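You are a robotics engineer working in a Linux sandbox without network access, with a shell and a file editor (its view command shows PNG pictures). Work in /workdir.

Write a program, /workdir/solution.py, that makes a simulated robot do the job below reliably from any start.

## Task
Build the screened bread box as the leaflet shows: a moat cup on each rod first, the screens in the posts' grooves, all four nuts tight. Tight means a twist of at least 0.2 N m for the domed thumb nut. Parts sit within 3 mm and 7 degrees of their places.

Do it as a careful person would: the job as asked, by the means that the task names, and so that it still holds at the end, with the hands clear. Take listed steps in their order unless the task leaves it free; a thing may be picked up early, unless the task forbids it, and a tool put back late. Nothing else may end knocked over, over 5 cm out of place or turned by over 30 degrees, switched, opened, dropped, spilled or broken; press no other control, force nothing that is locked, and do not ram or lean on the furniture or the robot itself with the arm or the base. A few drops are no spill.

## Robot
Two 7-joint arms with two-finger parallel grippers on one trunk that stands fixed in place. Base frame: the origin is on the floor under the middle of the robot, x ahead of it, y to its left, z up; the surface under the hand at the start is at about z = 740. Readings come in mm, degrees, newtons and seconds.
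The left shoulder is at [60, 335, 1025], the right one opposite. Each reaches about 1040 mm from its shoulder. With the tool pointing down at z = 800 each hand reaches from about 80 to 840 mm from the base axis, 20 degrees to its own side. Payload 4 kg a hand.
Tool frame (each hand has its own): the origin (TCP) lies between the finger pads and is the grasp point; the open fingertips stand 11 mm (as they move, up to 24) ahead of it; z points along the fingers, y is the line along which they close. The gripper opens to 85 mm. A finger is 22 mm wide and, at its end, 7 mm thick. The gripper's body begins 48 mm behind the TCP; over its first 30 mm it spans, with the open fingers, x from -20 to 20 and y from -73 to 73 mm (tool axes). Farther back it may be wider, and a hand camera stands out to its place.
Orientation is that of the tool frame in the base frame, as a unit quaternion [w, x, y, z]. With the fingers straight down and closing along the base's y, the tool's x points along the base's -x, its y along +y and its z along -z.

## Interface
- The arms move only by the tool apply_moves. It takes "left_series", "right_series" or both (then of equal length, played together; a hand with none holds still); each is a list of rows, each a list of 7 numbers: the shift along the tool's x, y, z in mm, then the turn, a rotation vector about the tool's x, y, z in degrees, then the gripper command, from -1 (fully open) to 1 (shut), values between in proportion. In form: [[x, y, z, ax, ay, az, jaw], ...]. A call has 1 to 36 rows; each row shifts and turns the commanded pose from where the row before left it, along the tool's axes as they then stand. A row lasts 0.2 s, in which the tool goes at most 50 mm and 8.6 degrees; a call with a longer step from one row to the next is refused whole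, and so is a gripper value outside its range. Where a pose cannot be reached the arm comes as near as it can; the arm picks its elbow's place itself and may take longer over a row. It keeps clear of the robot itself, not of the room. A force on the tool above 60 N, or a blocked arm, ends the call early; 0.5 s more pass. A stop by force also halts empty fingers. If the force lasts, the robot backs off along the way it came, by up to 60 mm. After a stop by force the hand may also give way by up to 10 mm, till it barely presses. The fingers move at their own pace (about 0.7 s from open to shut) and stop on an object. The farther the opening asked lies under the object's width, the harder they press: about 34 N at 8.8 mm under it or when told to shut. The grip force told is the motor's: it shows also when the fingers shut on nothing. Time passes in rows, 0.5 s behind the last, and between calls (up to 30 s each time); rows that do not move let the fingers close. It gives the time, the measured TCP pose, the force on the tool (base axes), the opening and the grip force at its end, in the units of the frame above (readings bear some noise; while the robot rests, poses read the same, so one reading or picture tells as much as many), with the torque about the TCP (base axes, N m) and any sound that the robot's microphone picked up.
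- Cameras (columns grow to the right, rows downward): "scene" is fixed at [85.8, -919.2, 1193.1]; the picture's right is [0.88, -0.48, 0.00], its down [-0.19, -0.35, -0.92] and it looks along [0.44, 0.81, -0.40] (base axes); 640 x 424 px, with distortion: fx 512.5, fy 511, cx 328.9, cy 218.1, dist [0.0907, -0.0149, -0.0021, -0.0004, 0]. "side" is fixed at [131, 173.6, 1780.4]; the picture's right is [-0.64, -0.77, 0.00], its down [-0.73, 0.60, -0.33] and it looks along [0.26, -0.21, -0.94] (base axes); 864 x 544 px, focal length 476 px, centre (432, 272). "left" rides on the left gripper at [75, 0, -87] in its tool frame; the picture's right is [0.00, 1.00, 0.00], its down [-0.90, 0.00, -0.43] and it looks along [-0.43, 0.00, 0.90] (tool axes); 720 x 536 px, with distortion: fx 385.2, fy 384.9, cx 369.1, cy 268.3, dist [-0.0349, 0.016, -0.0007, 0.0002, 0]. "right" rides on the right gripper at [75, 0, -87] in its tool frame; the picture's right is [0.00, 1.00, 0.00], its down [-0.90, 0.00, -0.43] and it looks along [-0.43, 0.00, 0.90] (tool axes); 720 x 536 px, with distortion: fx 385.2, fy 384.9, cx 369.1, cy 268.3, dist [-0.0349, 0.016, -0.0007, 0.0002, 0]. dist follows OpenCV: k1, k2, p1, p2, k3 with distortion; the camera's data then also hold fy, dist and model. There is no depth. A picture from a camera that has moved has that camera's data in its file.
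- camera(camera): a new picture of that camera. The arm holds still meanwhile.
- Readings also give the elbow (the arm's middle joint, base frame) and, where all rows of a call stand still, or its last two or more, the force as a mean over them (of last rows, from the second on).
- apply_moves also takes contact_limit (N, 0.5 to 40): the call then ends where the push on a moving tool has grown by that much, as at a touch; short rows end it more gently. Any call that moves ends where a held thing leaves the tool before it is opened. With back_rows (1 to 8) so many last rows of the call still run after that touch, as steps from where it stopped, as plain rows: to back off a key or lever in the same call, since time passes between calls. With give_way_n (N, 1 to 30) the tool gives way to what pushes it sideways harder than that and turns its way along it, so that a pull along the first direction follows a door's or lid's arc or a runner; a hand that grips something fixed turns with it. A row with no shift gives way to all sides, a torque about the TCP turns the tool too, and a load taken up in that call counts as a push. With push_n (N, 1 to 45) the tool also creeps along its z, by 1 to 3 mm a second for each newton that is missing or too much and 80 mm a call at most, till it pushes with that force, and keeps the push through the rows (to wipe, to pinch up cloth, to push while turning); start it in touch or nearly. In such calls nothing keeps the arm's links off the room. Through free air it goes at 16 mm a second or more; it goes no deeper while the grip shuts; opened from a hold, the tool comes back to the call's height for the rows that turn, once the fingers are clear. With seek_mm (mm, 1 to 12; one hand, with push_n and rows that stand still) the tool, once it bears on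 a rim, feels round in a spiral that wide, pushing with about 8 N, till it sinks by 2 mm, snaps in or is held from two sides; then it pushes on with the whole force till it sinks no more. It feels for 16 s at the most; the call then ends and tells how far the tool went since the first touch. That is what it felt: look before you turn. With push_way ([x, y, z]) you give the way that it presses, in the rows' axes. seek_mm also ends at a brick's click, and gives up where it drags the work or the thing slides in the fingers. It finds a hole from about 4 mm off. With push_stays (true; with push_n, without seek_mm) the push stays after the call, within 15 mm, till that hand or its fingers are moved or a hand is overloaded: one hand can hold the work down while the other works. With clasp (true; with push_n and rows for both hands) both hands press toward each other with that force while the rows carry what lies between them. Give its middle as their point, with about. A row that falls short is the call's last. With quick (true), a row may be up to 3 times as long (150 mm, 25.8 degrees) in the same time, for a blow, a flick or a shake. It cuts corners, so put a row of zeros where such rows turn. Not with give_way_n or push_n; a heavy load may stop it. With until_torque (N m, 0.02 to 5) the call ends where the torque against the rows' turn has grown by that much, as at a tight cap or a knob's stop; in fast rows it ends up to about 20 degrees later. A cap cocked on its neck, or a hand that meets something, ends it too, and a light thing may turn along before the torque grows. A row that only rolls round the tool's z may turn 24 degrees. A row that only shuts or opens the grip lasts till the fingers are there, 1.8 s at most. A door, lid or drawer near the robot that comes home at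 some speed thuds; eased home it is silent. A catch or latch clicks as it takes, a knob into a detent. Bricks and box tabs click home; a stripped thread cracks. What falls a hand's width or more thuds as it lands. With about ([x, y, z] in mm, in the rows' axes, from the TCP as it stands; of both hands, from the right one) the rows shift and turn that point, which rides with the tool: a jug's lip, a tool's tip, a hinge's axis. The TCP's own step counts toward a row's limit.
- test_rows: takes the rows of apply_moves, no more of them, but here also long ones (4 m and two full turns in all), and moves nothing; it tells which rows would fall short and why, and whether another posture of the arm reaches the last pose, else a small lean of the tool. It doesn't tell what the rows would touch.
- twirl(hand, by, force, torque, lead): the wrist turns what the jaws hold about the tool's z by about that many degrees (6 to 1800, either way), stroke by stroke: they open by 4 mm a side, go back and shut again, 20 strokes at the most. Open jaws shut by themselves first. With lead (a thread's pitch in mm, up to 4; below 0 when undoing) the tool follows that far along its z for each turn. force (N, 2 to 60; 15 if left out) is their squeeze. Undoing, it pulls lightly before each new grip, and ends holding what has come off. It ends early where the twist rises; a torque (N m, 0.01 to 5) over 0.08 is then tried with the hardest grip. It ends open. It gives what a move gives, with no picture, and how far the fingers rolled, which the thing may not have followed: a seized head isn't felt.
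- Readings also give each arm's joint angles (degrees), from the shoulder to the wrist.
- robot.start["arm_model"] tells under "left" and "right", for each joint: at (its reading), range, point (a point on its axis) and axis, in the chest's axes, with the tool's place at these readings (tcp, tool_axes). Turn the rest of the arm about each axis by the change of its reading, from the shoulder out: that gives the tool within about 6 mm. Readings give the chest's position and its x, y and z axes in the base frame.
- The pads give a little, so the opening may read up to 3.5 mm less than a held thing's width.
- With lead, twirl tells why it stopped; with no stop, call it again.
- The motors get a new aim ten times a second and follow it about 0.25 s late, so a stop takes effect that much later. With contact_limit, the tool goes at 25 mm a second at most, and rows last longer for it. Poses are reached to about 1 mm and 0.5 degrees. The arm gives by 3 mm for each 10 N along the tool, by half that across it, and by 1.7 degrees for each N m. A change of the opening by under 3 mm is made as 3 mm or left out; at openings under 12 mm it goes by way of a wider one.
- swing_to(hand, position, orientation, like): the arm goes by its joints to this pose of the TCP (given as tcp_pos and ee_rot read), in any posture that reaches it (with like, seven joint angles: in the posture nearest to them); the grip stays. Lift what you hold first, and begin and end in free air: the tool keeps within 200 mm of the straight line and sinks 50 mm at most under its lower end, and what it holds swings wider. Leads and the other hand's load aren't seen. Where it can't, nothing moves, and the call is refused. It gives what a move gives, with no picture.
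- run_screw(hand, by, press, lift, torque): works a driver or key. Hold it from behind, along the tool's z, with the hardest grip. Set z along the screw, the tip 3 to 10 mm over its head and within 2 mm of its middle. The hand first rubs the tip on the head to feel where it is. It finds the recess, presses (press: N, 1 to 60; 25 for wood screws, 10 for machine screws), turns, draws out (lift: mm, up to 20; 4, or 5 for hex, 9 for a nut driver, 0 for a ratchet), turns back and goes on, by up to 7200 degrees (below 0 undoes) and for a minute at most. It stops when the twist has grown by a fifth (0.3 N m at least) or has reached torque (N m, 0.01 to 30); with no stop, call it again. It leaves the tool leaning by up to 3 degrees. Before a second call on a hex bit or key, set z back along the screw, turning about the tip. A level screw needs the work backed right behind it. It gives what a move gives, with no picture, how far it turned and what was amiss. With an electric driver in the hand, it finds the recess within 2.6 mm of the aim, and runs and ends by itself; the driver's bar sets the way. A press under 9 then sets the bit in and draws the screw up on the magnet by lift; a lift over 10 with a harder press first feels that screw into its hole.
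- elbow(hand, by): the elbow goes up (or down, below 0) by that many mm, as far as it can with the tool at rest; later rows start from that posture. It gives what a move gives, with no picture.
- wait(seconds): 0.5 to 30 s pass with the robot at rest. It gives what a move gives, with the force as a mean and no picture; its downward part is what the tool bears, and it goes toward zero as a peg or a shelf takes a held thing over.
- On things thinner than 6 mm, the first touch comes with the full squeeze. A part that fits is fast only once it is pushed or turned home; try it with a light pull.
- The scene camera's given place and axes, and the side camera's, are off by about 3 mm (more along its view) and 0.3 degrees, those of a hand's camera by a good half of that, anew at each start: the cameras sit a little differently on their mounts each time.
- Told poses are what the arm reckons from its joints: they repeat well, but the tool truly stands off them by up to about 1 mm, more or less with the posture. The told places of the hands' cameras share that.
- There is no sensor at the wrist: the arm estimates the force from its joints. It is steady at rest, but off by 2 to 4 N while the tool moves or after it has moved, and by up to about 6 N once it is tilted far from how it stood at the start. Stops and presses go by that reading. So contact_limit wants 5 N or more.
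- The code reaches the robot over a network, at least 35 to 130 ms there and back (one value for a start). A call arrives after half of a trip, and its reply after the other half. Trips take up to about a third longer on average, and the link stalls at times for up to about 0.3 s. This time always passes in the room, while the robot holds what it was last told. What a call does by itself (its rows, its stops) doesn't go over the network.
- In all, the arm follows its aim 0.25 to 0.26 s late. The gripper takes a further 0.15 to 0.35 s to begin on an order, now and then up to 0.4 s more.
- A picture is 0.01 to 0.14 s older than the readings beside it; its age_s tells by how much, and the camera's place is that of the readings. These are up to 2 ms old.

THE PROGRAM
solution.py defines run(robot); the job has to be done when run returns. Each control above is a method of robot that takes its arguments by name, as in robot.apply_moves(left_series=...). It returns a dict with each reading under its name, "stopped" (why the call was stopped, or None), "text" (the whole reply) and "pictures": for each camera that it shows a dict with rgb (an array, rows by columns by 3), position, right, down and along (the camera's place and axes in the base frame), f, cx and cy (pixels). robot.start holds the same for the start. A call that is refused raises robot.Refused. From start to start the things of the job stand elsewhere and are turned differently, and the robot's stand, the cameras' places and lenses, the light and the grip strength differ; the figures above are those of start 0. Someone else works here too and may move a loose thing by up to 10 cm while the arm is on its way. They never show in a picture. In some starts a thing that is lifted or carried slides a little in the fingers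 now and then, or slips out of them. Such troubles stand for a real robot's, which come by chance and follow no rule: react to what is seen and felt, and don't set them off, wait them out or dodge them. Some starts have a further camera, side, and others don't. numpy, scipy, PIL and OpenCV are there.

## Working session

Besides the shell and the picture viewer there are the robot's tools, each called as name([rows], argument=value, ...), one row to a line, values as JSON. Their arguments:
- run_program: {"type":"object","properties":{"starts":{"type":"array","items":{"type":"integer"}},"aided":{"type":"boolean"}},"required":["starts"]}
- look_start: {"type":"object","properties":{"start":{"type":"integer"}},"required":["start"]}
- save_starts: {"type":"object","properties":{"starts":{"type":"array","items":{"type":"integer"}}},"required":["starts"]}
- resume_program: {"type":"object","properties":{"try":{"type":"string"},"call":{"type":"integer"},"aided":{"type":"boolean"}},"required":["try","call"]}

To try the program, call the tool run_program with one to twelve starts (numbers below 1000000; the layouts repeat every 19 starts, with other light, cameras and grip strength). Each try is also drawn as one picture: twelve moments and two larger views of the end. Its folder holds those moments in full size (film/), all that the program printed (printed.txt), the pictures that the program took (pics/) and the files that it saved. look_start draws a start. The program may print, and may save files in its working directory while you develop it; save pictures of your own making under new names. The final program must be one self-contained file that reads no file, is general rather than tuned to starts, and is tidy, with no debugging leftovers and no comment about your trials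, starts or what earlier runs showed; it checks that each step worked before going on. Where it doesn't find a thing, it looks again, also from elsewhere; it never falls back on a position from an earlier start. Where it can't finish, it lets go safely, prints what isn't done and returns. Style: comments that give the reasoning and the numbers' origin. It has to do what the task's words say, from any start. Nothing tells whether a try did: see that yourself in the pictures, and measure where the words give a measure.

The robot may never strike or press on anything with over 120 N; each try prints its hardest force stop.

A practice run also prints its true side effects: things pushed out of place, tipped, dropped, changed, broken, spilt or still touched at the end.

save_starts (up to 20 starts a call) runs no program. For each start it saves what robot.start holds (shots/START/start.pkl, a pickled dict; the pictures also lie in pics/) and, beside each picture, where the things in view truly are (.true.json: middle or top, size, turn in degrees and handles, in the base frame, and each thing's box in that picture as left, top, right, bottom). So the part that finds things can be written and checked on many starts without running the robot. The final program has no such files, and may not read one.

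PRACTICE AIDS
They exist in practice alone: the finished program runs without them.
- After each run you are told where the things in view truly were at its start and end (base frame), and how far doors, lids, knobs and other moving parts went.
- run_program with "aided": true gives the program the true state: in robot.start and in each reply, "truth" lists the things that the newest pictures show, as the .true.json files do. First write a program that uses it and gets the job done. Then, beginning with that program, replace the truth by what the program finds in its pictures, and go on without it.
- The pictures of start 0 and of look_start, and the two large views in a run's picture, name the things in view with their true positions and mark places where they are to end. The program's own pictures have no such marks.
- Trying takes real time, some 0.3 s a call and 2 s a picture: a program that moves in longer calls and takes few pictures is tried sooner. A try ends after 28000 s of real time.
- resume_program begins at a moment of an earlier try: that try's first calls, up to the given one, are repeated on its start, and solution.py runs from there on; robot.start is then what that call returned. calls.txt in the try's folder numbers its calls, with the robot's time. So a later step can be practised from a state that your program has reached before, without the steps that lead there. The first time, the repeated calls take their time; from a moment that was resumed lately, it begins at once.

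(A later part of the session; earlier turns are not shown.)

```bash
cd /workdir && cat src/g_job.py
```

```text
# ------------------------------------------------------------------ the job

TABLE_BOX = box((190, 1000), (-1400, 700), (TABLE - 40, TABLE - 3))
# Camera places (x, y, z) and the tool's bearing and lean for a look over the left half of the
# table; those for the right half are their mirror images. Later looks are from a little aside.
SURVEY = [(340, 330, 1150, 0, -18), (360, 60, 1150, 0, -18), (450, 20, 1120, 80, 0),
          (560, 60, 1160, 170, -25), (560, 330, 1160, 180, -25), (500, 400, 1120, 260, 0)]
SURVEY_SHIFTS = (0, 0), (30, 60), (-20, -30)
WORK_AREA = (500, 0), (280, 600)         # its middle, and how far it reaches from there
LEVELS = {PLINTH: [PLINTH_TOP], FLOOR: [8], ROOF: [8, 14]}   # the heights of their flat tops
HOVER = 5                                # a part is lined up this far over where it may catch


def offset(thing, target):
    """The farthest that any of a thing's edges lies off its place, sideways."""
    points = thing.shape.edges[:, 0]
    return np.linalg.norm((moved(thing.pose, points) - moved(target, points))[:, :2], axis=1).max()


class Scene:
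    """What is known of the things on the table, and the looking and getting about that it takes."""

    def __init__(self, robot):
        state = dict(robot.start)
        self.arms = left, right = [Arm(robot, name, state) for name in ('left', 'right')]
        left.other, right.other = right, left
        self.fixtures, self.plinth, self.things = {'table': [TABLE_BOX], 'robot': [TRUNK, NECK]}, None, []
        self.spots = None                # where there is table to set a part down on
        self.survey_shifts = itertools.cycle(SURVEY_SHIFTS)

    def built(self):
        return [self.plinth] + [thing for thing in self.things if thing.carrier is self.plinth]

    def doubtful(self):
        return [thing for thing in self.built()[1:] if thing.seat is None]

    def loose(self, shape=None):
        return [thing for thing in self.things
                if thing.carrier is None and thing is not self.plinth and shape in (None, thing.shape)]

    def obstacles(self, *without):
        return np.concatenate([*self.fixtures.values(), solid(thing for thing in self.things if thing not in without)])

    # -------------------------------------------------------------- getting about

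    def swing_room(self, arm, joints):
        return swing_room(arm, arm.joints, joints, np.concatenate([self.obstacles(), arm.other.boxes()]))

    def park(self, arm):
        if abs(arm.joints - HOME).max() < 8:
            return
        for _ in range(3):
            if self.swing_room(arm, HOME) > SWING_GAP:
                break
            arm.move(shift(-15, 20 * arm.side, 40) @ arm.aim)
        arm.swing(HOME)

    def park_both(self):
        for arm in sorted(self.arms, key=lambda arm: -self.swing_room(arm, HOME)):
            self.park(arm)

    def travel(self, arm, joints):
        """Takes one arm to a posture, and the other one out of its way."""
        if self.swing_room(arm.other, HOME) < SWING_GAP:
            self.park(arm)
        self.park(arm.other)
        if self.swing_room(arm, joints) < SWING_GAP:
            self.park(arm)
        arm.swing(joints)

    def draw_in(self):
        """Lifts both hands over whatever may be on the table, before any of it has been seen."""
        for arm in self.arms:
            x, y, z = arm.aim[:3, 3]
            drawn = shift(min(480 - x, 0), arm.side * max(200 - arm.side * y, 0), max(1080 - z, 0))
            arm.move(raised(arm.aim, 1030), drawn @ arm.aim)

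    # -------------------------------------------------------------- looking

    def look_around(self):
        shots, (dx, dy) = [], next(self.survey_shifts)
        for arm in self.arms:
            tools = [shift(x + dx, arm.side * (y + dy), z) @ downward(arm.side * yaw, lean) @ shift(*-CAMERA[:3, 3])
                     for x, y, z, yaw, lean in SURVEY]
            joints, _ = posture_for(arm, tools, self.obstacles())
            if joints is None:
                raise Trouble(f'the {arm.name} arm finds no way to look over the table')
            self.travel(arm, joints)
            for tool in tools:
                arm.move(tool)
                shots.append(arm.look())
        return shots

    def find_plinth(self, shots):
        """Once a board hides the plinth from above, that board shows where it has got to."""
        boards = [thing for thing in self.things if thing.seat is not None and thing.shape in (FLOOR, ROOF)]
        shape, foot = (boards[-1].shape, boards[-1].pose[2, 3]) if boards else (PLINTH, TABLE)
        # It looks the same from both sides. Its front is the side toward the robot, or the right.
        front = yaw_of(self.plinth.pose) if self.plinth else -135
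        guesses = [upright((*found.pose[:2, 3], TABLE), front + wrap(yaw_of(found.pose) - front, 180))
                   for found in find(shape, foot, shots, [], *WORK_AREA)]
        if guesses and not self.plinth:
            self.plinth = Thing(PLINTH, guesses.pop(), sliding(PLINTH, 5, 2))
        elif self.plinth:
            relocate(self.plinth.link, self.built(), shots, [], sliding(PLINTH, 5, 2), guesses)
            settle(self.plinth, 5)
        if not self.plinth or evidence(sightings(self.built(), shots, [], 3)) < 0:
            raise Trouble('the plinth is not to be seen')

    def find_doubtful(self, shots):
        """A part that was left to the plinth in some trouble is on its seat, stuck over it, or gone."""
        for part in self.doubtful():
            link, rises = part.link, np.arange(8, TABLE + ROD_TIP + 8 - part.pose[2, 3], 8)
            relocate(link, [part], shots, self.things, link.spread, [shift(z=rise) @ link.pose for rise in rises])
            link.expected = link.pose
            note('doubtful', self, shots, part, match=round(agreement(sightings([part], shots, self.things, 3)), 2))
            if agreement(sightings([part], shots, self.things, 3)) < 1.5 * part.shape.chance:
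                self.things.remove(part)

    def note_fixtures(self, shots):
        """The stands, the risers under the boards and the rack of the screens, as first seen."""
        self.fixtures.setdefault('stands', stands(shots, self.plinth))
        for board in self.loose(FLOOR) + self.loose(ROOF):
            self.fixtures.setdefault(board.shape.name, placed(at_height(board.pose, TABLE), [box(66, 60, (0, 20))]))
        screens = self.loose(LONG_SCREEN) + self.loose(SHORT_SCREEN)
        if len(screens) == 4:
            x, y, _ = np.mean([screen.pose[:3, 3] for screen in screens], 0)
            rack = upright((x, y, TABLE), yaw_of(screens[0].pose))
            self.fixtures.setdefault('rack', placed(rack, [box(57, 71, (0, 45))]))

    def find_parts(self, step, foot, shots, middle, reach):
        shapes = [POST, FALLEN_POST] if step is POSTS else [step.shape]
        for shape in shapes:
            missing = len(step.seats) - sum(thing.shape in shapes for thing in self.things)
            # The rack and the risers have bars of the same wood as a post.
            bars = [self.fixtures.get(name, ()) for name in ('rack', FLOOR.name, ROOF.name) if shape is FALLEN_POST]
            self.things += find(shape, foot, shots, self.things, middle, reach, missing, filter(len, bars))

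    def survey(self):
        """Finds the plinth and the parts that are not fitted. Returns whether all were found."""
        shots = self.look_around()
        self.find_plinth(shots)
        self.things = self.built()
        self.find_doubtful(shots)
        # The big things come first: they tell how the cameras sit, and they hide small ones.
        for step in BOARDS:
            self.find_parts(step, step.foot, shots, *WORK_AREA)
        fit(self.things, shots, blurs=(4, 2.5, 1.5, 1))
        for step in *SCREENS, POSTS, CUPS, NUTS:
            self.find_parts(step, step.foot, shots, *WORK_AREA)
        # A small part that is not on the table may have dropped onto the plinth or a board.
        for support, step in itertools.product(list(self.things), (POSTS, CUPS, NUTS)):
            for level in LEVELS.get(support.shape, ()):
                self.find_parts(step, support.pose[2, 3] + level, shots, support.pose[:2, 3], 120)
        fit(self.things, shots, blurs=(1.5, 1))
        for thing in self.loose():
            tell_apart(thing, shots, self.things)
        for thing in [self.plinth] + self.loose():
            settle(thing, 0.5)
        for arm in self.arms:        # a dozen pictures have told six times better how the camera sits
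            arm.mount = Link(arm.mount.pose, MOUNT_SPREAD / 6)
        self.note_fixtures(shots)
        self.spots = table_spots(shots, self.plinth)
        note('survey', self, shots)
        return len(self.things) == 1 + sum(len(step.seats) for step in LEAFLET)

    def check_loose(self, part, arm):
        """Measures a part on the table from close by; it and its neighbours have to be where they were."""
        shots = [arm.look()]
        if part.shape is POST:
            tell_apart(part, shots, self.things)
        else:
            search(part.link, [part], shots, self.things, sliding(part.shape, 2, 10 if part.shape is NUT else 3))
        settle(part, 2)
        seen = fit(self.things, shots)
        note('close', self, shots, part, near=[(s.thing.shape.name[:4], s.count, round(agreement([s]), 2)) for s in seen])
        if evidence(seen, part) < 0:
            raise Trouble(f'the {part.shape.name} is not where it was')
        for each in seen:        # right before the lens, even half a mm would spoil the match
            if each.count > 80 and each.pixels_per_mm < 4 and agreement([each]) < each.thing.shape.chance / 2:
                raise Trouble(f'a {each.thing.shape.name} is no longer where it was')

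    def measure(self, part, eyes, with_box=True, earlier=()):
        """Measures a held or fitted part against what is built so far, with the cameras of the
        arms in eyes and any earlier shots. Returns whether it was seen."""
        if part.carrier in self.arms and not part.carrier.holds:
            raise Trouble(f'the {part.shape.name} has slipped out of the fingers')
        shots, built = [*earlier, *(arm.look() for arm in eyes)], self.built() if with_box else []
        for thing in built:
            if thing.seat is not None and thing is not part:
                thing.reseat()
        if with_box:         # the plinth is loose, and any touch may have nudged it
            relocate(self.plinth.link, built, shots, self.things, sliding(PLINTH, 2.5, 1.2))
            for shot in shots:
                search(shot.links[0], built, [shot], self.things, TOOL_SPREAD)
            settle(self.plinth, 1.5)
        # A long part may have slid far down in the fingers, which its long edges do not show.
        sinks = np.arange(8, part.shape.height / 3, 8) if part.carrier in self.arms else []
        relocate(part.link, [part], shots, self.things, part.link.spread,
                 [part.link.expected @ shift(z=-sink) for sink in sinks])
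        if part.shape is POST and part.carrier is self.plinth and part.seat is None:
            tell_apart(part, shots, self.things)
            part.link.expected = part.link.pose
        seen = fit(list(dict.fromkeys([part, *built])), shots, self.things, (2, 1.2, 0.8))
        settle(self.plinth, 0.5)
        note('measure', self, shots, part, match=[(s.count, round(agreement([s]), 2)) for s in seen if s.thing is part],
             built=[round(agreement([s for s in seen if s.thing is not part and s.shot is shot]), 2) for shot in shots])
        if with_box and evidence([each for each in seen if each.thing is not part]) < 0:
            raise Trouble('the plinth is not where it was')
        return evidence(seen, part) > 0


class Insertion:
    """Gets the part that a hand holds over the plinth down onto its seat, and lets it go."""

    def __init__(self, job, step, leg):
        self.job, self.step, self.arm, self.grip, self.part = job, step, leg.arm, leg.grip, leg.origin.part
        self.seat, self.eyes = step.seats[leg.goal.seat] @ leg.goal.spin, [leg.arm]

    def target(self, height):
        """Where the part belongs while it is height over its seat."""
        pose = self.job.plinth.pose @ self.seat
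        if self.step in SCREENS:
            # Posts have play on their rods, so the grooves are taken as they were measured.
            grooves = [moved(post.pose, np.array(groove)) for post in self.job.seated[POSTS].values()
                       for groove in ((8, 0, 105), (0, 8, 105))]
            a, b = (min(grooves, key=lambda groove: np.linalg.norm(groove - moved(pose, np.array([end, 0, 105]))))
                    for end in np.array([-1, 1]) * self.part.shape.patch[1])
            pose = frame((a + b) / 2 - 105 * Z, b - a, Z)
        if self.part.shape.round:
            pose = frame(pose[:3, 3], self.part.pose[:3, 0], Z)
        return shift(z=height) @ pose

    @property
    def height(self):
        return self.part.pose[2, 3] - self.target(0)[2, 3]

    def aim_at(self, height, change=np.eye(4)):
        return self.arm.aim_for(self.target(height) @ change @ inv(self.part.link.pose))

    def measure(self):
        if not self.job.measure(self.part, self.eyes):
            raise Trouble(f'the {self.part.shape.name} is not to be seen in the hand')

    def watch(self, tried):
        """Brings the free hand's camera to where it sees the part go in, and not along a line of
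        sight that was tried before."""
        job, arm, part, seat = self.job, self.arm, self.part, self.target(0)
        poses = along([arm.aim] + [pose for pose, _ in placing(self.grip, seat, self.step.short)], 40, 20)
        trace, _ = arm.chain.follow(arm.joints[None], poses)
        obstacles = np.concatenate([job.obstacles(), *placed(poses, hand_boxes(40)), *arm.chain.links(trace[:, 0])])
        hover, edges = self.target(self.step.entry + HOVER), part.shape.edges[::7, 0]
        screening = np.concatenate([solid(job.built()[1:]), arm.boxes(), placed(seat @ self.grip.hold, hand_boxes(20))])
        points = np.concatenate([moved(hover, edges), moved(seat, edges)])
        if self.step in BOARDS:              # a board hides the plinth from above
            points = np.concatenate([moved(hover @ shift(z=part.shape.height), edges),
                                     moved(job.plinth.pose, PLINTH.edges[::9, 0])])
            screening = np.concatenate([screening, placed(hover, part.shape.boxes)])
        # The working hand's camera tells little along its own sight, and it sees a screen edge on.
        blind = [seat[:3, 0]] * 2 if self.step in SCREENS else [unit((part.pose - arm.aim @ CAMERA)[:3, 3])]
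        job.park(arm.other)
        joints = viewpoint(arm.other, points, np.array(blind + tried), self.step.elevations, screening, obstacles)
        self.eyes = [arm]
        if joints is None:
            note('no viewpoint')
        if joints is not None:
            arm.other.swing(joints)
< truncated lines 270-435 >
...       arm.go(receiving(leg.grip, leg.origin.pose)[1][0])
        if not self.measure(part, self.arms, with_box=False, earlier=[from_above]):
            raise Trouble(f'the {part.shape.name} is not to be seen in the hand')
        arm.follow([(arm.aim_for(pose), opening) for pose, opening in receiving(leg.grip, part.pose @ leg.origin.spin)[1:]], 8)
        arm.grasp(part, leg.grip.width)
        giver.grip(36)
        self.hold(leg)
        giver.follow([(giver.aim @ shift(z=-60), 36)], 10)
        self.park(giver)

    def put_down(self, leg, rest):
        """Lowers a part till it meets the table, lets go, and looks whether it rests as meant."""
        arm, part = leg.arm, leg.origin.part
        if not self.measure(part, [arm], with_box=False):
            raise Trouble(f'the {part.shape.name} is not to be seen in the hand')
        slipped = leg.goal.pose @ inv(part.link.pose) @ inv(leg.goal.pose @ leg.grip.hold)
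        route = [(slipped @ pose, opening) for pose, opening in leaving(leg.grip, leg.goal.pose)]
        arm.go(shift(z=35) @ route[0][0], mm=20)
        for _ in range(2):               # the reading of the force is rough enough to stop a free move
            if arm.aim[2, 3] > route[0][0][2, 3] + 1.5:
                arm.move(shift(z=-1.5) @ route[0][0], mm=2.5, contact_limit=6)
        if arm.aim[2, 3] > route[0][0][2, 3] + 7:
            raise Trouble(f'the {part.shape.name} meets something over the table')
        arm.grip(route[0][1])
        part.shape = POST if rest is STOOD_UP else part.shape
        part.carrier, part.link = None, Link(leg.goal.pose @ inv(rest), sliding(part.shape, 2, 5))
        arm.follow(route[1:-1], 12)
        self.check_loose(part, arm)
        arm.go(raised(arm.aim, HIGH))

    def put_back(self, leg):
        """Takes a part that is still in the hand back the way it came, and lets go of it there.
        Where there is no such way, it is lowered onto what is under it."""
        arm, route = leg.arm, taking(leg.grip, leg.origin.pose)
        if leg.origin.route is not taking:
            arm.move(at_height(arm.aim, HIGH - 100), mm=4, contact_limit=5)
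            return
        arm.move(raised(arm.aim, route[-1][0][2, 3]), mm=6, contact_limit=20)
        self.park(arm.other)
        back = carrying(route[-1][0], leg.goal.route(leg.grip, leg.goal.pose)[0][0], leg.long_way)
        arm.go(*back[nearest(back, arm.aim)::-1], mm=30)
        for pose, opening in route[-2::-1]:
            arm.move(pose, opening=opening, mm=6, degrees=2, contact_limit=6)

    def free_hands(self):
        """Gets both hands empty, out of the work and parked, however things stand."""
        leg, self.leg = self.leg, None
        for part in [thing for thing in self.things if thing.carrier in self.arms]:
            self.things.remove(part)
            self.lost_at = part.pose[:3, 3]
            if leg.arm.holds:
                self.put_back(leg)
        for arm in self.arms:
            if arm.aim[2, 3] < HIGH - 1 or arm.opening == SHUT:
                arm.grip(min(arm.width + 12, FULL_OPENING))
                arm.move(arm.aim @ shift(z=-45), mm=8, contact_limit=15)
                arm.move(raised(arm.aim, HIGH + 20), mm=15)
        self.park_both()

    # -------------------------------------------------------------- the steps

    def confirm(self, step, part):
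        """Notes a part as seated if it was measured within the task's 3 mm and 7 degrees of a
        free seat. A nut is only stuck on its rod so far."""
        for number, seat in enumerate(step.seats):
            pose = inv(seat) @ part.link.pose
            turned = 0 if part.shape.round else abs(wrap(yaw_of(pose), part.shape.period))
            miss = pose[:3, 3] - Z * step.short * (step is NUTS)
            if number not in self.seated[step] and np.linalg.norm(miss) < 3 and np.hypot(turned, tilt_of(pose)) < 7:
                note('seated', miss=miss.round(1), turned=round(turned, 1), tilt=round(tilt_of(pose), 1))
                self.seated[step][number] = part
                spins = [seat @ spin for spin in part.shape.spins]
                part.seat = part.link.pose if step is NUTS else spins[nearest(spins, part.link.pose)]
                part.reseat()
                return True
        return False

    def origins(self, parts, obstacles):
        """Of a fallen post, the end nearer to where it slipped out is taken to be its foot."""
        ends = [End(taking, part.pose @ spin, obstacles(part), spin, part) for part in parts for spin in part.shape.spins]
        return [end._replace(cost=10 * (end.part.shape is FALLEN_POST and (self.lost_at - end.pose[:3, 3]) @ end.pose[:3, 0] < 0))
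                for end in ends]

    def way_to_seat(self, step, parts, obstacles):
        around = obstacles(*parts) if len(parts) == 1 else obstacles()
        goals = [End(functools.partial(placing, short=step.short), self.plinth.pose @ seat @ spin, around, spin, seat=number)
                 for number, seat in enumerate(step.seats) if number not in self.seated[step] for spin in step.shape.spins]
        return plan_way(self.arms, step, self.origins(parts, obstacles), goals, self.doubts)

    def way_aside(self, parts, obstacles):
        """A leg that takes one of the parts to an open spot, and how it will rest there, or None."""
        around, spots = obstacles(), [shift(*spot) for spot in self.spots]
        costs = abs(self.spots[:, 1]) / 100 - clearance(placed(spots, [box(15, 15, (0, 100))]), around[1:], 100) / 10
        chosen = []
        for k in np.argsort(costs):      # the six most open ones that are well apart
            if len(chosen) < 6 and all(np.linalg.norm(self.spots[k] - self.spots[other]) > 70 for other in chosen):
                chosen.append(k)
        for grips, rest in SET_ASIDE.get(parts[0].shape, []):
            goals = [End(placing, spots[k] @ turn(Z, yaw) @ rest, around, cost=costs[k] - costs.min())
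                     for k in chosen for yaw in range(0, 360, 45)]
            goals = [goal for goal in goals if clearance(placed([goal.pose], parts[0].shape.boxes), around[1:])[0] > 10]
            leg = plan_leg(self.arms, grips, self.origins(parts, obstacles), goals, self.doubts)
            if leg:
                return leg, rest
        return None

    def set_aside(self, parts):
        """Returns whether there was a way to set one of the parts aside."""
        way = self.way_aside(parts, self.obstacles)
        if way and self.take(way[0]):
            self.carry(way[0])
            self.put_down(*way)
        return way is not None

    def clear_nuts(self):
        """Fetches the nuts that the finished box would put out of reach."""
        gone = [thing for thing in self.loose() if thing.shape is not NUT]
        walls = placed(self.plinth.pose, [box(105, 85, (FLOOR_SEAT, NUT_SEAT))])
        for nut in self.loose(NUT):
            if not self.way_to_seat(NUTS, [nut], lambda *parts: np.concatenate([self.obstacles(*gone, *parts), walls])):
                self.set_aside([nut])

    def make_way(self, step, parts):
        """Sets aside one of some parts that no hand can bring to its seat, or else a neighbour
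        that is in the way."""
        if self.set_aside(parts):
            return
        near = [thing for thing in self.loose() if thing not in parts and thing.shape in SET_ASIDE]
        near.sort(key=lambda thing: np.linalg.norm(thing.pose[:3, 3] - parts[0].pose[:3, 3]) - thing.shape.height)

        def cleared(*without):
            return self.obstacles(*without, *near[:3])

        helps = self.way_aside(parts, cleared) or parts[0].shape is step.shape and self.way_to_seat(step, parts, cleared)
        if not (helps and any(self.set_aside([thing]) for thing in near[:3])):
            raise Trouble(f'there is no way for a {parts[0].shape.name} to its seat')

    def fit_part(self, step):
        """A part that is on the plinth but not known to sit right comes first, a fallen one last."""
        doubtful = self.doubtful()
        if doubtful and self.confirm(step, doubtful[0]):
            return
        if step in SCREENS and not doubtful:
            for post in self.seated[POSTS].values():
                if abs(post.turned) > 3.5:
                    self.square(post)
        parts = doubtful or self.loose(step.shape) or step is POSTS and self.loose(FALLEN_POST)
        if not parts:
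            raise Trouble(f'no {step.shape.name} is to be seen')
        legs = parts[0].shape is step.shape and self.way_to_seat(step, parts, self.obstacles)
        if not legs:
            self.make_way(step, parts)
        elif self.take(legs[0], step):
            self.carry(legs[0])
            for leg in legs[1:]:
                self.take_over(leg)
                self.carry(leg)
            Insertion(self, step, legs[-1]).run()

    def square(self, post):
        """A screen that goes in only half a mm aside turns its post by 4 degrees, and the task
        allows 7. So this looks at a seated post from close by, and turns it back."""
        plan = plan_strokes(self.arms, self.plinth.pose @ post.seat, CORNER_GRIPS, [turn(Z, STROKE_ROW)],
                            [2 * STROKE_ROW], self.obstacles(post), self.doubts)
        if not plan:
            return
        arm, joints, grip, _, _ = plan
        note('way', what='square', arm=arm.name, at=post.pose[:3, 3].round(), grip=CORNER_GRIPS.index(grip), turned=round(post.turned, 1))
        self.travel(arm, joints)
        for tries_left in 3, 2, 1, 0:
            arm.go(post.pose @ grip.take[0][0], opening=grip.opening, mm=15)
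            post.reseat()
            post.link.spread = spread_of(0.3, (0.2, 0.2, 4))
            if not self.measure(post, [arm]):
                raise Trouble('a post is not to be seen on its rod')
            note('turned', by=round(post.turned, 1))
            if abs(post.turned) < 2 or not tries_left:
                break
            start, end = (arm.aim_for(post.pose @ turn(Z, angle) @ grip.hold) for angle in (0, -post.turned))
            arm.follow([(start, grip.opening)], 10)
            arm.grasp(post, grip.width)
            arm.move(end, degrees=2)
            arm.grip(grip.opening)
            post.link.pose = post.seat
        arm.go(raised(arm.aim, HIGH))

    def screw_down(self, arm, nut, poses):
        """Turns the nut between the fingers stroke by stroke, with the hardest grip. The arm's
        reading of the twist is off by up to 0.25 N m now and then, so one stop says little and
        it takes four in a row. Weak fingers slip on a tight nut without any stop."""
        turns = stops = 0
        while stops < 4 and turns < NUTS.short / PITCH + 3:
            arm.grasp(nut, NUTS.grips[0].width)
            stopped = arm.move(*poses[1:], until_torque=1.5 * TIGHT)
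            stops, reached = (stops + 1) * bool(stopped), nearest(poses, arm.aim)
            turns += reached * STROKE_ROW / 360
            arm.grip(36)
            note('stroke', turns=round(turns, 1), stops=stops, w=arm.width)
            arm.go(*poses[reached::-1])

    def tighten(self, number):
        """A stroke turns the nut's star by whole points, so that the pads always meet it alike.
        It keeps the height of a nut 2 mm over its seat; the pads are long enough for all others."""
        nut, seat = self.seated[NUTS][number], NUTS.seats[number]

        def level():
            return upright((*nut.pose[:2, 3], TABLE + NUT_SEAT + 2), yaw_of(nut.pose))

        plan = plan_strokes(self.arms, level(), NUTS.grips, NUT.spins, (108, 72), self.obstacles(nut), self.doubts)
        if not plan:
            raise Trouble('no hand finds room to turn a nut')
        arm, joints, grip, spin, sweep = plan
        note('way', what='strokes', arm=arm.name, seat=number, grip=NUTS.grips.index(grip), sweep=sweep)

        def stroke():
            return [arm.aim_for(pose) for pose in stroking(level() @ spin, grip, sweep)]

        self.travel(arm, joints)
        arm.go(shift(z=45) @ stroke()[0], opening=grip.opening)
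        nut.link = Link(nut.link.pose, spread_of(0.7, (1, 1, 5)))
        if not self.measure(nut, [arm]):
            raise Trouble('a nut is not to be seen on its rod')
        poses = stroke()
        arm.follow([(poses[0], grip.opening)], 10)
        # From now on the nut is looked for at any turn, and at any height on its thread.
        nut.link = Link(shift(z=1.5) @ seat, spread_of((0.5, 0.5, 2.5), (0.5, 0.5, 10)))
        self.screw_down(arm, nut, poses)
        # The views from the two ends of a stroke together tell its height.
        arm.go(*poses[1:])
        first = arm.look()
        arm.go(*poses[-2::-1])
        seen = self.measure(nut, [arm], earlier=[first])
        arm.go(raised(arm.aim, HIGH))
        nut.seat, gap = nut.link.pose, (nut.link.pose - seat)[2, 3]
        note('nut', gap=round(gap, 2), seen=seen)
        if not seen or gap > 2.5:
            raise Trouble('a nut is not down on the roof')
        self.tight.add(number)

    def build(self):
        """Goes on from wherever the work stands."""
        for step in LEAFLET:
            if step is FLOORS and not self.seated[FLOORS]:
                self.clear_nuts()
            while step is ROOFS and len(self.squared) < 4:
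                post = self.seated[POSTS][len(self.squared)]
                self.square(post)
                if abs(post.turned) > 6:
                    raise Trouble(f'a post is turned by {post.turned:.0f} degrees')
                self.squared.append(post)
            # Besides one round for each part there are some for a new plan or for setting one aside.
            for _ in range(4 * len(step.seats)):
                if len(self.seated[step]) < len(step.seats):
                    self.fit_part(step)
            if len(self.seated[step]) < len(step.seats):
                raise Trouble(f'the {step.shape.name} step makes no headway')
        for number in 0, 2, 1, 3:        # crosswise, which keeps the roof level
            if number not in self.tight:
                self.tighten(number)

    def undone(self):
        missing = {step.shape.name: len(step.seats) - len(self.seated[step]) for step in LEAFLET}
        return [f'{count} x {name} to fit' for name, count in missing.items() if count] \
            + [f'{4 - len(self.tight)} x nut to tighten'] * (len(self.tight) < 4)


def run(robot):
    job = Job(robot)
    job.draw_in()
    for round_left in range(14, -1, -1):
        try:
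            job.free_hands()
            if not (job.undone() and round_left):
                break
            if not job.survey():
                job.survey()
            job.build()
        except (Trouble, robot.Refused) as trouble:
            print(f'Trouble: {trouble}.')
            note('trouble', what=str(trouble)[:100])
            if job.leg:
                job.doubts[job.leg.arm, job.leg.grip] += 1
    print('Not done: ' + ', '.join(job.undone()) if job.undone() else 'The bread box is built.')
```

```bash
cd /workdir && sed -n 268,440p src/g_job.py
```

```text
        if joints is not None:
            arm.other.swing(joints)
            self.eyes.append(arm.other)
            tried.append(unit(points.mean(0) - (arm.other.aim @ CAMERA)[:3, 3]))

    def line_up(self):
        arm, height = self.arm, self.step.entry + HOVER
        for _ in range(3):
            goal = self.aim_at(height)
            arm.go(raised(arm.aim, goal[2, 3] + 3), shift(z=3) @ goal, goal, mm=5, degrees=2, contact_limit=15)
            self.measure()
            note('line', miss=difference(self.part.pose, self.target(height)).round(2), offset=round(offset(self.part, self.target(height)), 2))
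            if offset(self.part, self.target(height)) < 1.1:
                break

    def wiggle(self):
        """Rubs a big part round on whatever has caught it, by about the play that it has to find.
        The robot's own seeking pushes so hard that the part would tip in the fingers."""
        middle, start = self.part.pose, self.arm.aim
        poses = [middle @ upright(min(0.5 + k / 18, 1.4) * turn(Z, 50 * k)[:3, 0], 0.45 * np.sin(k / 2.5))
                 @ inv(middle) @ start for k in range(30)]
        self.arm.move(*poses, start)

    def enter(self):
        """Feels the part onto its rods or into its grooves, and returns whether it went. A rod is
        thinner for its last 12 mm, and the holes have about 0.8 mm of play where it widens."""
        arm, past = self.arm, max(self.step.entry - 18, self.step.short - 1)
        self.measure()
        for attempt in range(4):
            self.line_up()
            # A steady error in the measurement would spoil all tries alike, so later ones go round it.
            goal = shift(*0.8 * (attempt > 0) * turn(Z, 120 * attempt)[:3, 0]) @ self.aim_at(past)
            stopped = arm.move(at_height(goal, arm.aim[2, 3] - 3), goal, mm=2.5, contact_limit=6)
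            if stopped:          # the reading of the force is rough enough to stop a free move
                stopped = arm.move(goal, mm=2.5, contact_limit=6)
            self.measure()
            note('down', height=round(self.height, 1), stopped=stopped and stopped[:50], force=arm.state[arm.name + '_force'])
            if self.height > past + 3:
                if self.step in BOARDS + SCREENS:
                    self.wiggle()
                    arm.move(goal, mm=2.5, contact_limit=5)
                else:
                    arm.feel()
                self.measure()
                note('down', felt=round(self.height, 1))
            if self.height < past + 3:
                return True
        arm.go(raised(arm.aim, self.aim_at(self.step.entry + 20)[2, 3]), mm=6)
        return False

    def slide(self):
        """Lowers the part, now that rods or grooves guide it."""
        arm, short = self.arm, self.step.short
        for attempt in range(6):
            if self.height < short + 1.3:
                break
            change = np.eye(4)
            if self.step is POSTS:
                # The floor board's rim passes 0.5 mm from the post's two outer faces, so its foot
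                # is swung inward by 2 mm as it goes by there; later tries vary that.
                inward = turn(Z, 45 + 30 * (0, 1, -1)[attempt % 3])[:3, 0]
                change = shift(*inward * (2 + attempt / 5)) @ turn(np.cross(inward, Z), 0.9)
            if self.height > short + 20:
                arm.move(self.aim_at(short + 15), mm=4, contact_limit=12)
            stopped = arm.move(self.aim_at(short + 8, change), self.aim_at(short - 1, change), mm=2.5, degrees=0.5, contact_limit=8 + attempt)
            self.measure()
            note('down', slid=round(self.height, 1), stopped=stopped and stopped[:50], force=arm.state[arm.name + '_force'])
        if self.height > short + 1.3:
            raise Trouble(f'the {self.part.shape.name} catches {self.height:.0f} mm over its seat')
        if self.step is POSTS:        # back out toward the rim, which leaves the screens the most room
            arm.move(self.aim_at(0.5, shift(-0.3, -0.3)))

    def leave_to_plinth(self):
        """From now on the part counts as lying on the plinth, and is looked for at its seat."""
        pose = self.target(self.step.short * (self.step is NUTS))
        self.part.carrier, self.part.link = self.job.plinth, Link(inv(self.job.plinth.pose) @ pose, spread_of(2, 2))

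    def let_go(self):
        arm, seat = self.arm, shift(z=self.step.short * (self.step is NUTS)) @ self.job.plinth.pose @ self.seat
        slipped = shift(*(arm.link.pose - seat @ self.grip.hold)[:2, 3])
        route = [(arm.aim_for(slipped @ pose), opening) for pose, opening in leaving(self.grip, seat)]
        arm.grip(route[0][1])
        self.leave_to_plinth()
        arm.follow(route[1:-1], 12)
        arm.go(route[-1][0])

    def run(self):
        tried = []
        try:
            while True:
                self.watch(tried)
                if self.enter():
                    break
                if len(tried) == 3 or len(self.eyes) == 1:
                    raise Trouble(f'the {self.part.shape.name} does not go in')
            self.slide()
        except Trouble:
            if not self.arm.holds and self.height < self.step.entry + HOVER + 3:
                self.leave_to_plinth()       # it may well have slid down to its seat
            raise
        self.let_go()
        if not (self.job.measure(self.part, self.eyes) and self.job.confirm(self.step, self.part)):
            raise Trouble(f'the {self.part.shape.name} does not sit right')


class Job(Scene):
    def __init__(self, robot):
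        super().__init__(robot)
        self.seated = {step: {} for step in LEAFLET}     # step: {number of the seat: part}
        self.squared = []                                # posts found square with all screens in
        self.tight = set()                               # numbers of seats
        self.leg = None                                  # the one under way
        self.doubts = collections.Counter()
        self.lost_at = np.zeros(3)                       # where a part last slipped out

    # -------------------------------------------------------------- handling

    def hold(self, leg):
        """From now on the part rides with the hand. The pads fix it across their faces, but it may
        slide and turn between them."""
        part, spread = leg.origin.part, spread_of((3, 0.7, 3), (1.5, 3, 1.5), leg.grip.hold)
        self.leg, part.carrier, part.link = leg, leg.arm, Link(inv(leg.grip.hold), spread)

    def take(self, leg, step=None):
        """Returns whether the part is in the hand; it is not if the close look upsets the plan."""
        self.leg, arm, grip, part = leg, leg.arm, leg.grip, leg.origin.part
        note('way', what=part.shape.name, arm=arm.name, at=part.pose[:3, 3].round(), seat=leg.goal.seat, to=leg.goal.pose[:3, 3].round(), worth=round(leg.worth))
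        self.travel(arm, leg.joints)
        pose, opening = taking(grip, leg.origin.pose)[1]
        arm.go(pose, opening=opening)
        if part.carrier is None:
            self.check_loose(part, arm)
        elif not self.measure(part, [arm]):
            self.things.remove(part)
            raise Trouble(f'the {part.shape.name} is not on the plinth')
        origin = leg.origin._replace(pose=part.pose @ leg.origin.spin)
        route = taking(grip, origin.pose)
        if part.carrier and self.confirm(step, part) or room(route, self.obstacles(part)) < 1 \
                or abs(wrap(yaw_of(origin.pose) - yaw_of(leg.origin.pose))) > 25:
            arm.go(raised(arm.aim, HIGH))
            return False
        route = [(arm.aim_for(pose), opening) for pose, opening in route[1:]]
        shut = [opening for _, opening in route].index(SHUT)
        arm.follow(route[:shut], 10)
        arm.grasp(part, leg.grip.width)
        self.hold(leg._replace(origin=origin if part.carrier is None else origin._replace(route=None)))
        arm.follow(route[shut + 1:-1], 10)
        arm.go(shift(z=min(45, route[-1][0][2, 3] - arm.aim[2, 3])) @ arm.aim, mm=12)
        arm.go(route[-1][0], mm=25)
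        return True

    def carry(self, leg):
        """Carries a part toward its goal, the higher the lower it is seen to hang in the fingers."""
        arm, part = leg.arm, leg.origin.part
        if not self.measure(part, [arm], with_box=False):
            raise Trouble(f'the {part.shape.name} is not to be seen in the hand')
        sunk = shift(z=max((arm.link.pose @ part.link.expected - part.pose)[2, 3], 0))
        note('sunk', mm=round(sunk[2, 3], 1))
        end = leg.goal.route(leg.grip, leg.goal.pose)[0][0]
        arm.go(*carrying(sunk @ arm.aim, sunk @ end, leg.long_way), mm=30)

    def take_over(self, leg):
        arm, giver, part = leg.arm, leg.arm.other, leg.origin.part
        note('way', what='over', arm=arm.name, worth=round(leg.worth))
        arm.swing(leg.joints)
        arm.grip(36)
        from_above = arm.look()
        arm.go(receiving(leg.grip, leg.origin.pose)[1][0])
        if not self.measure(part, self.arms, with_box=False, earlier=[from_above]):
            raise Trouble(f'the {part.shape.name} is not to be seen in the hand')
        arm.follow([(arm.aim_for(pose), opening) for pose, opening in receiving(leg.grip, part.pose @ leg.origin.spin)[1:]], 8)
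        arm.grasp(part, leg.grip.width)
        giver.grip(36)
```

```bash
cd /workdir && cat src/c_arm.py; cat nb.sh; cat show.py; cat calls.py
```

```text
# ------------------------------------------------------------------ the robot

CAMERA = frame((75, 0, -87), Y, np.array([-0.4309, 0, 0.9024]))   # in the tool frame, as told
HOME = np.array([-25.0, 12, 0, 80, 0, 88, 0])   # joints: hand high, drawn in, off to its own side
SHUT, FULL_OPENING = 0.0, 85.0
TOOL_SPREAD = np.diag([0.6] * 3 + [0.08] * 3)     # told: poses are off by up to about 1 mm
MOUNT_SPREAD = np.diag([2.0] * 3 + [0.25] * 3)    # told: a good half of 3 mm and 0.3 degrees
TRUNK, NECK = box((-200, 110), 230, (0, 1000)), box((-150, 50), 50, (1000, 1800))


def fingertip(opening):
    """How far the fingertips stand ahead of the TCP. They swing on 57 mm links: the told
    11 mm when open, 24 mm when nearly shut."""
    return np.sqrt(57 ** 2 - (opening / 2 - 5.4) ** 2) - 32.7


def finger_boxes(opening):
    tip, half = fingertip(opening), opening / 2
    boxes = []
    for s in 1, -1:
        boxes += [box(11, (s * half, s * (half + 7)), (tip - 37, tip)),
                  box(11, (s * half, s * (half + 12)), (tip - 37, tip - 8))]
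    return np.array(boxes)


def linkage_boxes(opening):
    """Knuckles and finger links: told sizes, and outlines measured in pictures of the hand."""
    tip, half, knuckle = fingertip(opening), opening / 2, 63 + opening / 8.5
    boxes = [box(20, knuckle, (-78, -56)), box(20, knuckle - 8, (-56, -48))]
    for s in 1, -1:
        boxes += [box(19, (s * (half + 1), s * (half + 22)), (tip - 56, tip - 37)),
                  beam((0, s * (half + 22), tip - 45), (0, s * (knuckle - 6), -55), 14, 8)]
    return np.array(boxes)


BODY = np.array([box(38, 38, (-170, -78)), box(44, 44, (-350, -170)),               # gripper, wrist
                 box((62, 106), 16, (-115, -76)), box((38, 75), 16, (-128, -98)),   # camera, bracket
                 box((-53, -28), 18, (-120, -78)), box((0, 85), 45, (-170, -133))])  # plug, housing


def hand_boxes(opening):
    return np.concatenate([finger_boxes(opening), linkage_boxes(opening), BODY])


class Chain:
    """The joints of one arm, reckoned for many postures at once."""

    def __init__(self, model, chest):
        self.at = np.array(model['at'], float)
        self.range = np.array(model['range'], float)
        self.points = moved(chest, np.array(model['point'], float))
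        self.axes = unit(np.array(model['axis'], float)) @ chest[:3, :3].T
        x, _, z = np.array(model['tool_axes'], float)
        self.tool = chest @ frame(model['tcp'], x, z)

    def forward(self, joints):
        """The tool's poses, and the points and axes of the joints."""
        angles = np.radians(joints - self.at)[:, :, None, None]
        pose = np.tile(np.eye(4), (len(joints), 1, 1))
        points, axes = np.empty((2, len(joints), 7, 3))
        for k, (point, axis) in enumerate(zip(self.points, self.axes)):
            points[:, k] = pose[:, :3, :3] @ point + pose[:, :3, 3]
            axes[:, k] = pose[:, :3, :3] @ axis
            cross = np.cross(np.eye(3), axis)
            pose[:, :3, :3] = pose[:, :3, :3] @ (np.eye(3) + np.sin(angles[:, k]) * cross
                                                 + (1 - np.cos(angles[:, k])) * (cross @ cross))
            pose[:, :3, 3] = points[:, k] - pose[:, :3, :3] @ point
        return pose @ self.tool, points, axes

    def toward(self, joints, goal, damping=1e-3):
        """One least-motion step toward the goal, which is how the arm's own controller moves,
        and the miss before it (mm; a radian counts as 300 mm)."""
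        pose, points, axes = self.forward(joints)
        spin = Rotation.from_matrix(goal[:3, :3] @ pose[:, :3, :3].transpose(0, 2, 1)).as_rotvec()
        miss = np.concatenate([(goal[:3, 3] - pose[:, :3, 3]) / 300, spin], 1)
        columns = np.concatenate([np.cross(axes, pose[:, None, :3, 3] - points) / 300, axes], 2)
        square = columns.transpose(0, 2, 1) @ columns + damping * np.eye(6)
        step = (columns @ np.linalg.solve(square, miss[..., None]))[..., 0]
        step /= np.maximum(1, 2 * abs(step).max(1, keepdims=True))
        return joints + np.degrees(step), 300 * np.linalg.norm(miss, axis=1)

    def ease(self, joints):
        """Degrees left to the nearest joint limit, or to the upright upper arm, near which
        the shoulder would have to spin."""
        room = np.minimum(joints - self.range[:, 0], self.range[:, 1] - joints).min(-1)
        return np.minimum(room, joints[..., 1] + 3)

    def postures(self, goal):
        """A spread of postures for a pose, with shoulder and wrist bent the same way as at
        home, so that a swing between any two needs no flip."""
        low, high = (-100, 10, -130, 60, -90, 40, -170), (70, 80, 130, 110, 90, 100, 170)
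        joints = np.random.default_rng(0).uniform(low, high, (70, 7))
        for damping in [3e-2] * 10 + [1e-4] * 10:
            joints, miss = self.toward(joints, goal, damping)
        joints = wrap(joints)
        return joints[(miss < 1) & (self.ease(joints) > 3) & (joints[:, 5] > 0) & (abs(joints[:, 0]) < 125)]

    def follow(self, joints, poses):
        """The postures that the arm would pass along the poses, and the least ease on the way."""
        trace, ease = [], self.ease(joints)
        for goal in poses:
            for _ in range(3):
                joints, miss = self.toward(joints, goal)
            ease = np.minimum(ease, np.where(miss < 2, self.ease(joints), -miss))
            trace.append(joints)
        return np.array(trace), ease

    def links(self, joints):
        """Forearm and upper arm (its outer two thirds) as boxes 90 mm thick."""
        _, points, _ = self.forward(joints)
        shoulder, elbow, wrist = points[:, 1], points[:, 3], points[:, 5]
        return np.stack([beam(elbow, wrist, 45, 45), beam((2 * shoulder + elbow) / 3, elbow, 45, 45)], 1)


class Arm:
    """One arm: its readings, its moves and its camera."""

    def __init__(self, robot, name, state):
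        self.robot, self.name, self.state = robot, name, state
        x, _, z = np.array(state['chest axes'], float)
        self.chain = Chain(state['arm_model'][name], frame(state['chest position'], x, z))
        self.side = 1 if name == 'left' else -1
        self.aim = self.pose             # where the present command holds the tool, on average
        self.opening = self.width        # the commanded opening
        self.grasped = 0.0               # the thickness of what was last grasped
        self.link = self.last_seen = Link(self.pose, TOOL_SPREAD)   # the true pose, as pictures tell it
        self.mount = Link(CAMERA, MOUNT_SPREAD)
        self.other = None
        # The room that the parked arm takes, with 30 mm to spare.
        self.parked = np.concatenate([placed(self.chain.forward(HOME[None])[0][0], hand_boxes(FULL_OPENING)),
                                      self.chain.links(HOME[None])[0]])
        self.parked[:, 4] += 30

    @property
    def pose(self):
        w, x, y, z = self.state[self.name + '_ee_rot']
        pose = shift(*self.state[self.name + '_tcp_pos'])
        pose[:3, :3] = Rotation.from_quat([x, y, z, w]).as_matrix()
        return pose

    @property
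    def joints(self):
        return np.array(self.state[self.name + '_joint angles'], float)

    @property
    def width(self):
        return min(self.state[self.name + '_width'], FULL_OPENING)

    def boxes(self):
        return np.concatenate([placed(self.link.pose, hand_boxes(self.width)),
                               self.chain.links(self.joints[None])[0]])

    @property
    def holds(self):
        """Whether what was last grasped is between the shut fingers; the pads give a little."""
        return self.opening == SHUT and -3.5 < self.width - self.grasped < 2.5

    def call(self, control, **arguments):
        before, reply = self.pose, getattr(self.robot, control)(**arguments)
        self.state.update(reply)
        self.link = Link(self.link.pose @ inv(before) @ self.pose, TOOL_SPREAD)
        return reply['stopped']

    def look(self):
        picture = self.robot.camera(camera=self.name)['pictures'][self.name]
        # The camera's place is told more finely than the tool's.
        told, last = frame(picture['position'], picture['right'], picture['along']) @ inv(CAMERA), self.last_seen
        self.link = self.last_seen = Link(told, TOOL_SPREAD)
        if np.linalg.norm(difference(told, last.expected)) < 40:     # near by, it is off by the same
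            self.link.pose = last.pose @ inv(last.expected) @ told
        return Shot(picture, self)

    def aim_for(self, pose):
        """What to command so that the tool truly comes to a pose near by."""
        return self.pose @ inv(self.link.pose) @ pose

    def move(self, *goals, opening=None, mm=40, degrees=8, **limits):
        """Goes straight from goal to goal. Returns why it stopped early, or None."""
        if opening is not None:
            self.opening = opening
        poses = [self.aim]
        for goal in goals:
            poses += steps(poses[-1], goal, mm, degrees)
        rows = [[*map(float, difference(inv(a) @ b, np.eye(4))), 1 - 2 * float(self.opening) / FULL_OPENING]
                for a, b in zip(poses, poses[1:])]
        for first in range(0, len(rows), 36):
            stopped = self.call('apply_moves', **{self.name + '_series': rows[first:first + 36]}, **limits)
            if stopped:
                self.aim = self.pose
                if 'line' in stopped:    # the commanded pose stays on the rows' line
                    fine = [p for a, b in zip(poses, poses[1:]) for p in steps(a, b, 0.2, 0.2)]
                    self.aim = fine[nearest(fine, self.aim)]
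                return stopped
        arrived = np.linalg.norm(difference(self.pose, poses[-1])) < 6
        self.aim = poses[-1] if arrived else self.pose
        return None

    def go(self, *goals, **options):
        """A move through free air, which has to arrive."""
        stopped = self.move(*goals, **options)
        miss = difference(self.pose, goals[-1])
        if stopped or np.linalg.norm(miss[:3]) > 6 or np.linalg.norm(miss[3:]) > 3:
            raise Trouble(f'the {self.name} hand did not arrive: {stopped or miss.round(1)}')
        # Each move ends about 0.4 mm off at random; a miss well beyond that is there to stay.
        self.aim = nudged(goals[-1], miss * np.where(abs(miss) > 1.3, 1, 0.3))

    def follow(self, route, force):
        """Goes slowly along a route close to things. A touch of that force is trouble."""
        for pose, opening in route:
            self.go(pose, opening=opening, mm=8, degrees=2, contact_limit=force)

    def grip(self, opening):
        self.move(self.aim, opening=opening)

    def grasp(self, part, thickness):
        self.grip(SHUT)
        self.grasped = thickness
        if not self.holds:
            raise Trouble(f'the fingers shut to {self.width} mm on the {part.shape.name}')

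    def feel(self):
        """Feels round on a rim for the hole, and pushes down into it."""
        self.call('apply_moves', **{self.name + '_series': [[0, 0, 0, 0, 0, 0, 1]] * 3},
                  push_n=8, seek_mm=3, push_way=(-self.pose[2, :3]).tolist())
        self.aim = self.pose

    def swing(self, joints):
        """Goes by the joints to a posture; in two halves where the whole swing is refused."""
        goal = self.chain.forward(joints[None])[0][0]
        x, y, z, w = map(float, Rotation.from_matrix(goal[:3, :3]).as_quat())
        try:
            stopped = self.call('swing_to', hand=self.name, position=goal[:3, 3].tolist(),
                                orientation=[w, x, y, z], like=joints.tolist())
        except self.robot.Refused as refusal:
            if abs(joints - self.joints).max() < 25:
                raise Trouble(f'the {self.name} arm cannot swing: {refusal}')
            self.swing((self.joints + joints) / 2)
            return self.swing(joints)
        self.aim = self.pose if stopped else goal
        if stopped:
            raise Trouble(f'the {self.name} arm was stopped in a swing: {stopped}')
#!/bin/sh
# nb.sh run from to [exclude]
awk -v a=$2 -v b=$3 '$1>=a && $1<=b' runs/$1/notes.txt | grep -vE " (${4:-STOP|close}) " | awk '{ $2=""; $3=""; $4=""; print }' | sed -e 's/stopped=stopped in row \([0-9]*\) ([a-z]* hand): the [a-z ]*/row\1 /' -e 's/  */ /g' -e 's/stopped=None//' -e 's/[()]//g' | cut -c1-${W:-140}
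from dev import *
ims=[]
for a in sys.argv[1:]:
    run,call=a.split(':')[:2]; r=Re(run,int(call)); r.show(scale=0.9,raw=a.endswith(':r')); ims.append(cv2.imread('v1.png'))
W=max(i.shape[1] for i in ims)
cv2.imwrite('v1.png',np.vstack([np.pad(i,((0,0),(0,W-i.shape[1]),(0,0))) for i in ims]))
import pickle,sys,numpy as np
from scipy.spatial.transform import Rotation as R
np.set_printoptions(suppress=True,linewidth=220,precision=1)
L=pickle.load(open(f'runs/{sys.argv[1]}/log.pkl','rb')); a,b=int(sys.argv[2]),int(sys.argv[3]); st={}
for i,(n,k,r) in enumerate(L[:b+1]):
    st.update(r)
    if i<a or n=='camera': continue
    h=k.get('hand') or ('left' if 'left_series' in k else 'right'); w,x,y,z=st[h+'_ee_rot']; M=R.from_quat([x,y,z,w]).as_matrix()
    print(i,n[:5],h[0],len(k.get(h+'_series',[])),{a:b for a,b in k.items() if a in('contact_limit','until_torque','seek_mm')} or '',np.array(st[h+'_tcp_pos']),f'yaw{np.degrees(np.arctan2(-M[1,0],-M[0,0])):.0f} w{st[h+"_width"]}',np.array(st[h+'_force']).round(),*([np.array(st[h+'_joint angles']).round()] if len(sys.argv)>4 else []),(r.get('stopped') or r.get('refused') or '')[:60],'|'.join(l[:110] for l in r.get('text','').splitlines() if not l.startswith(('clock','left','right','chest','stopped'))))
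```

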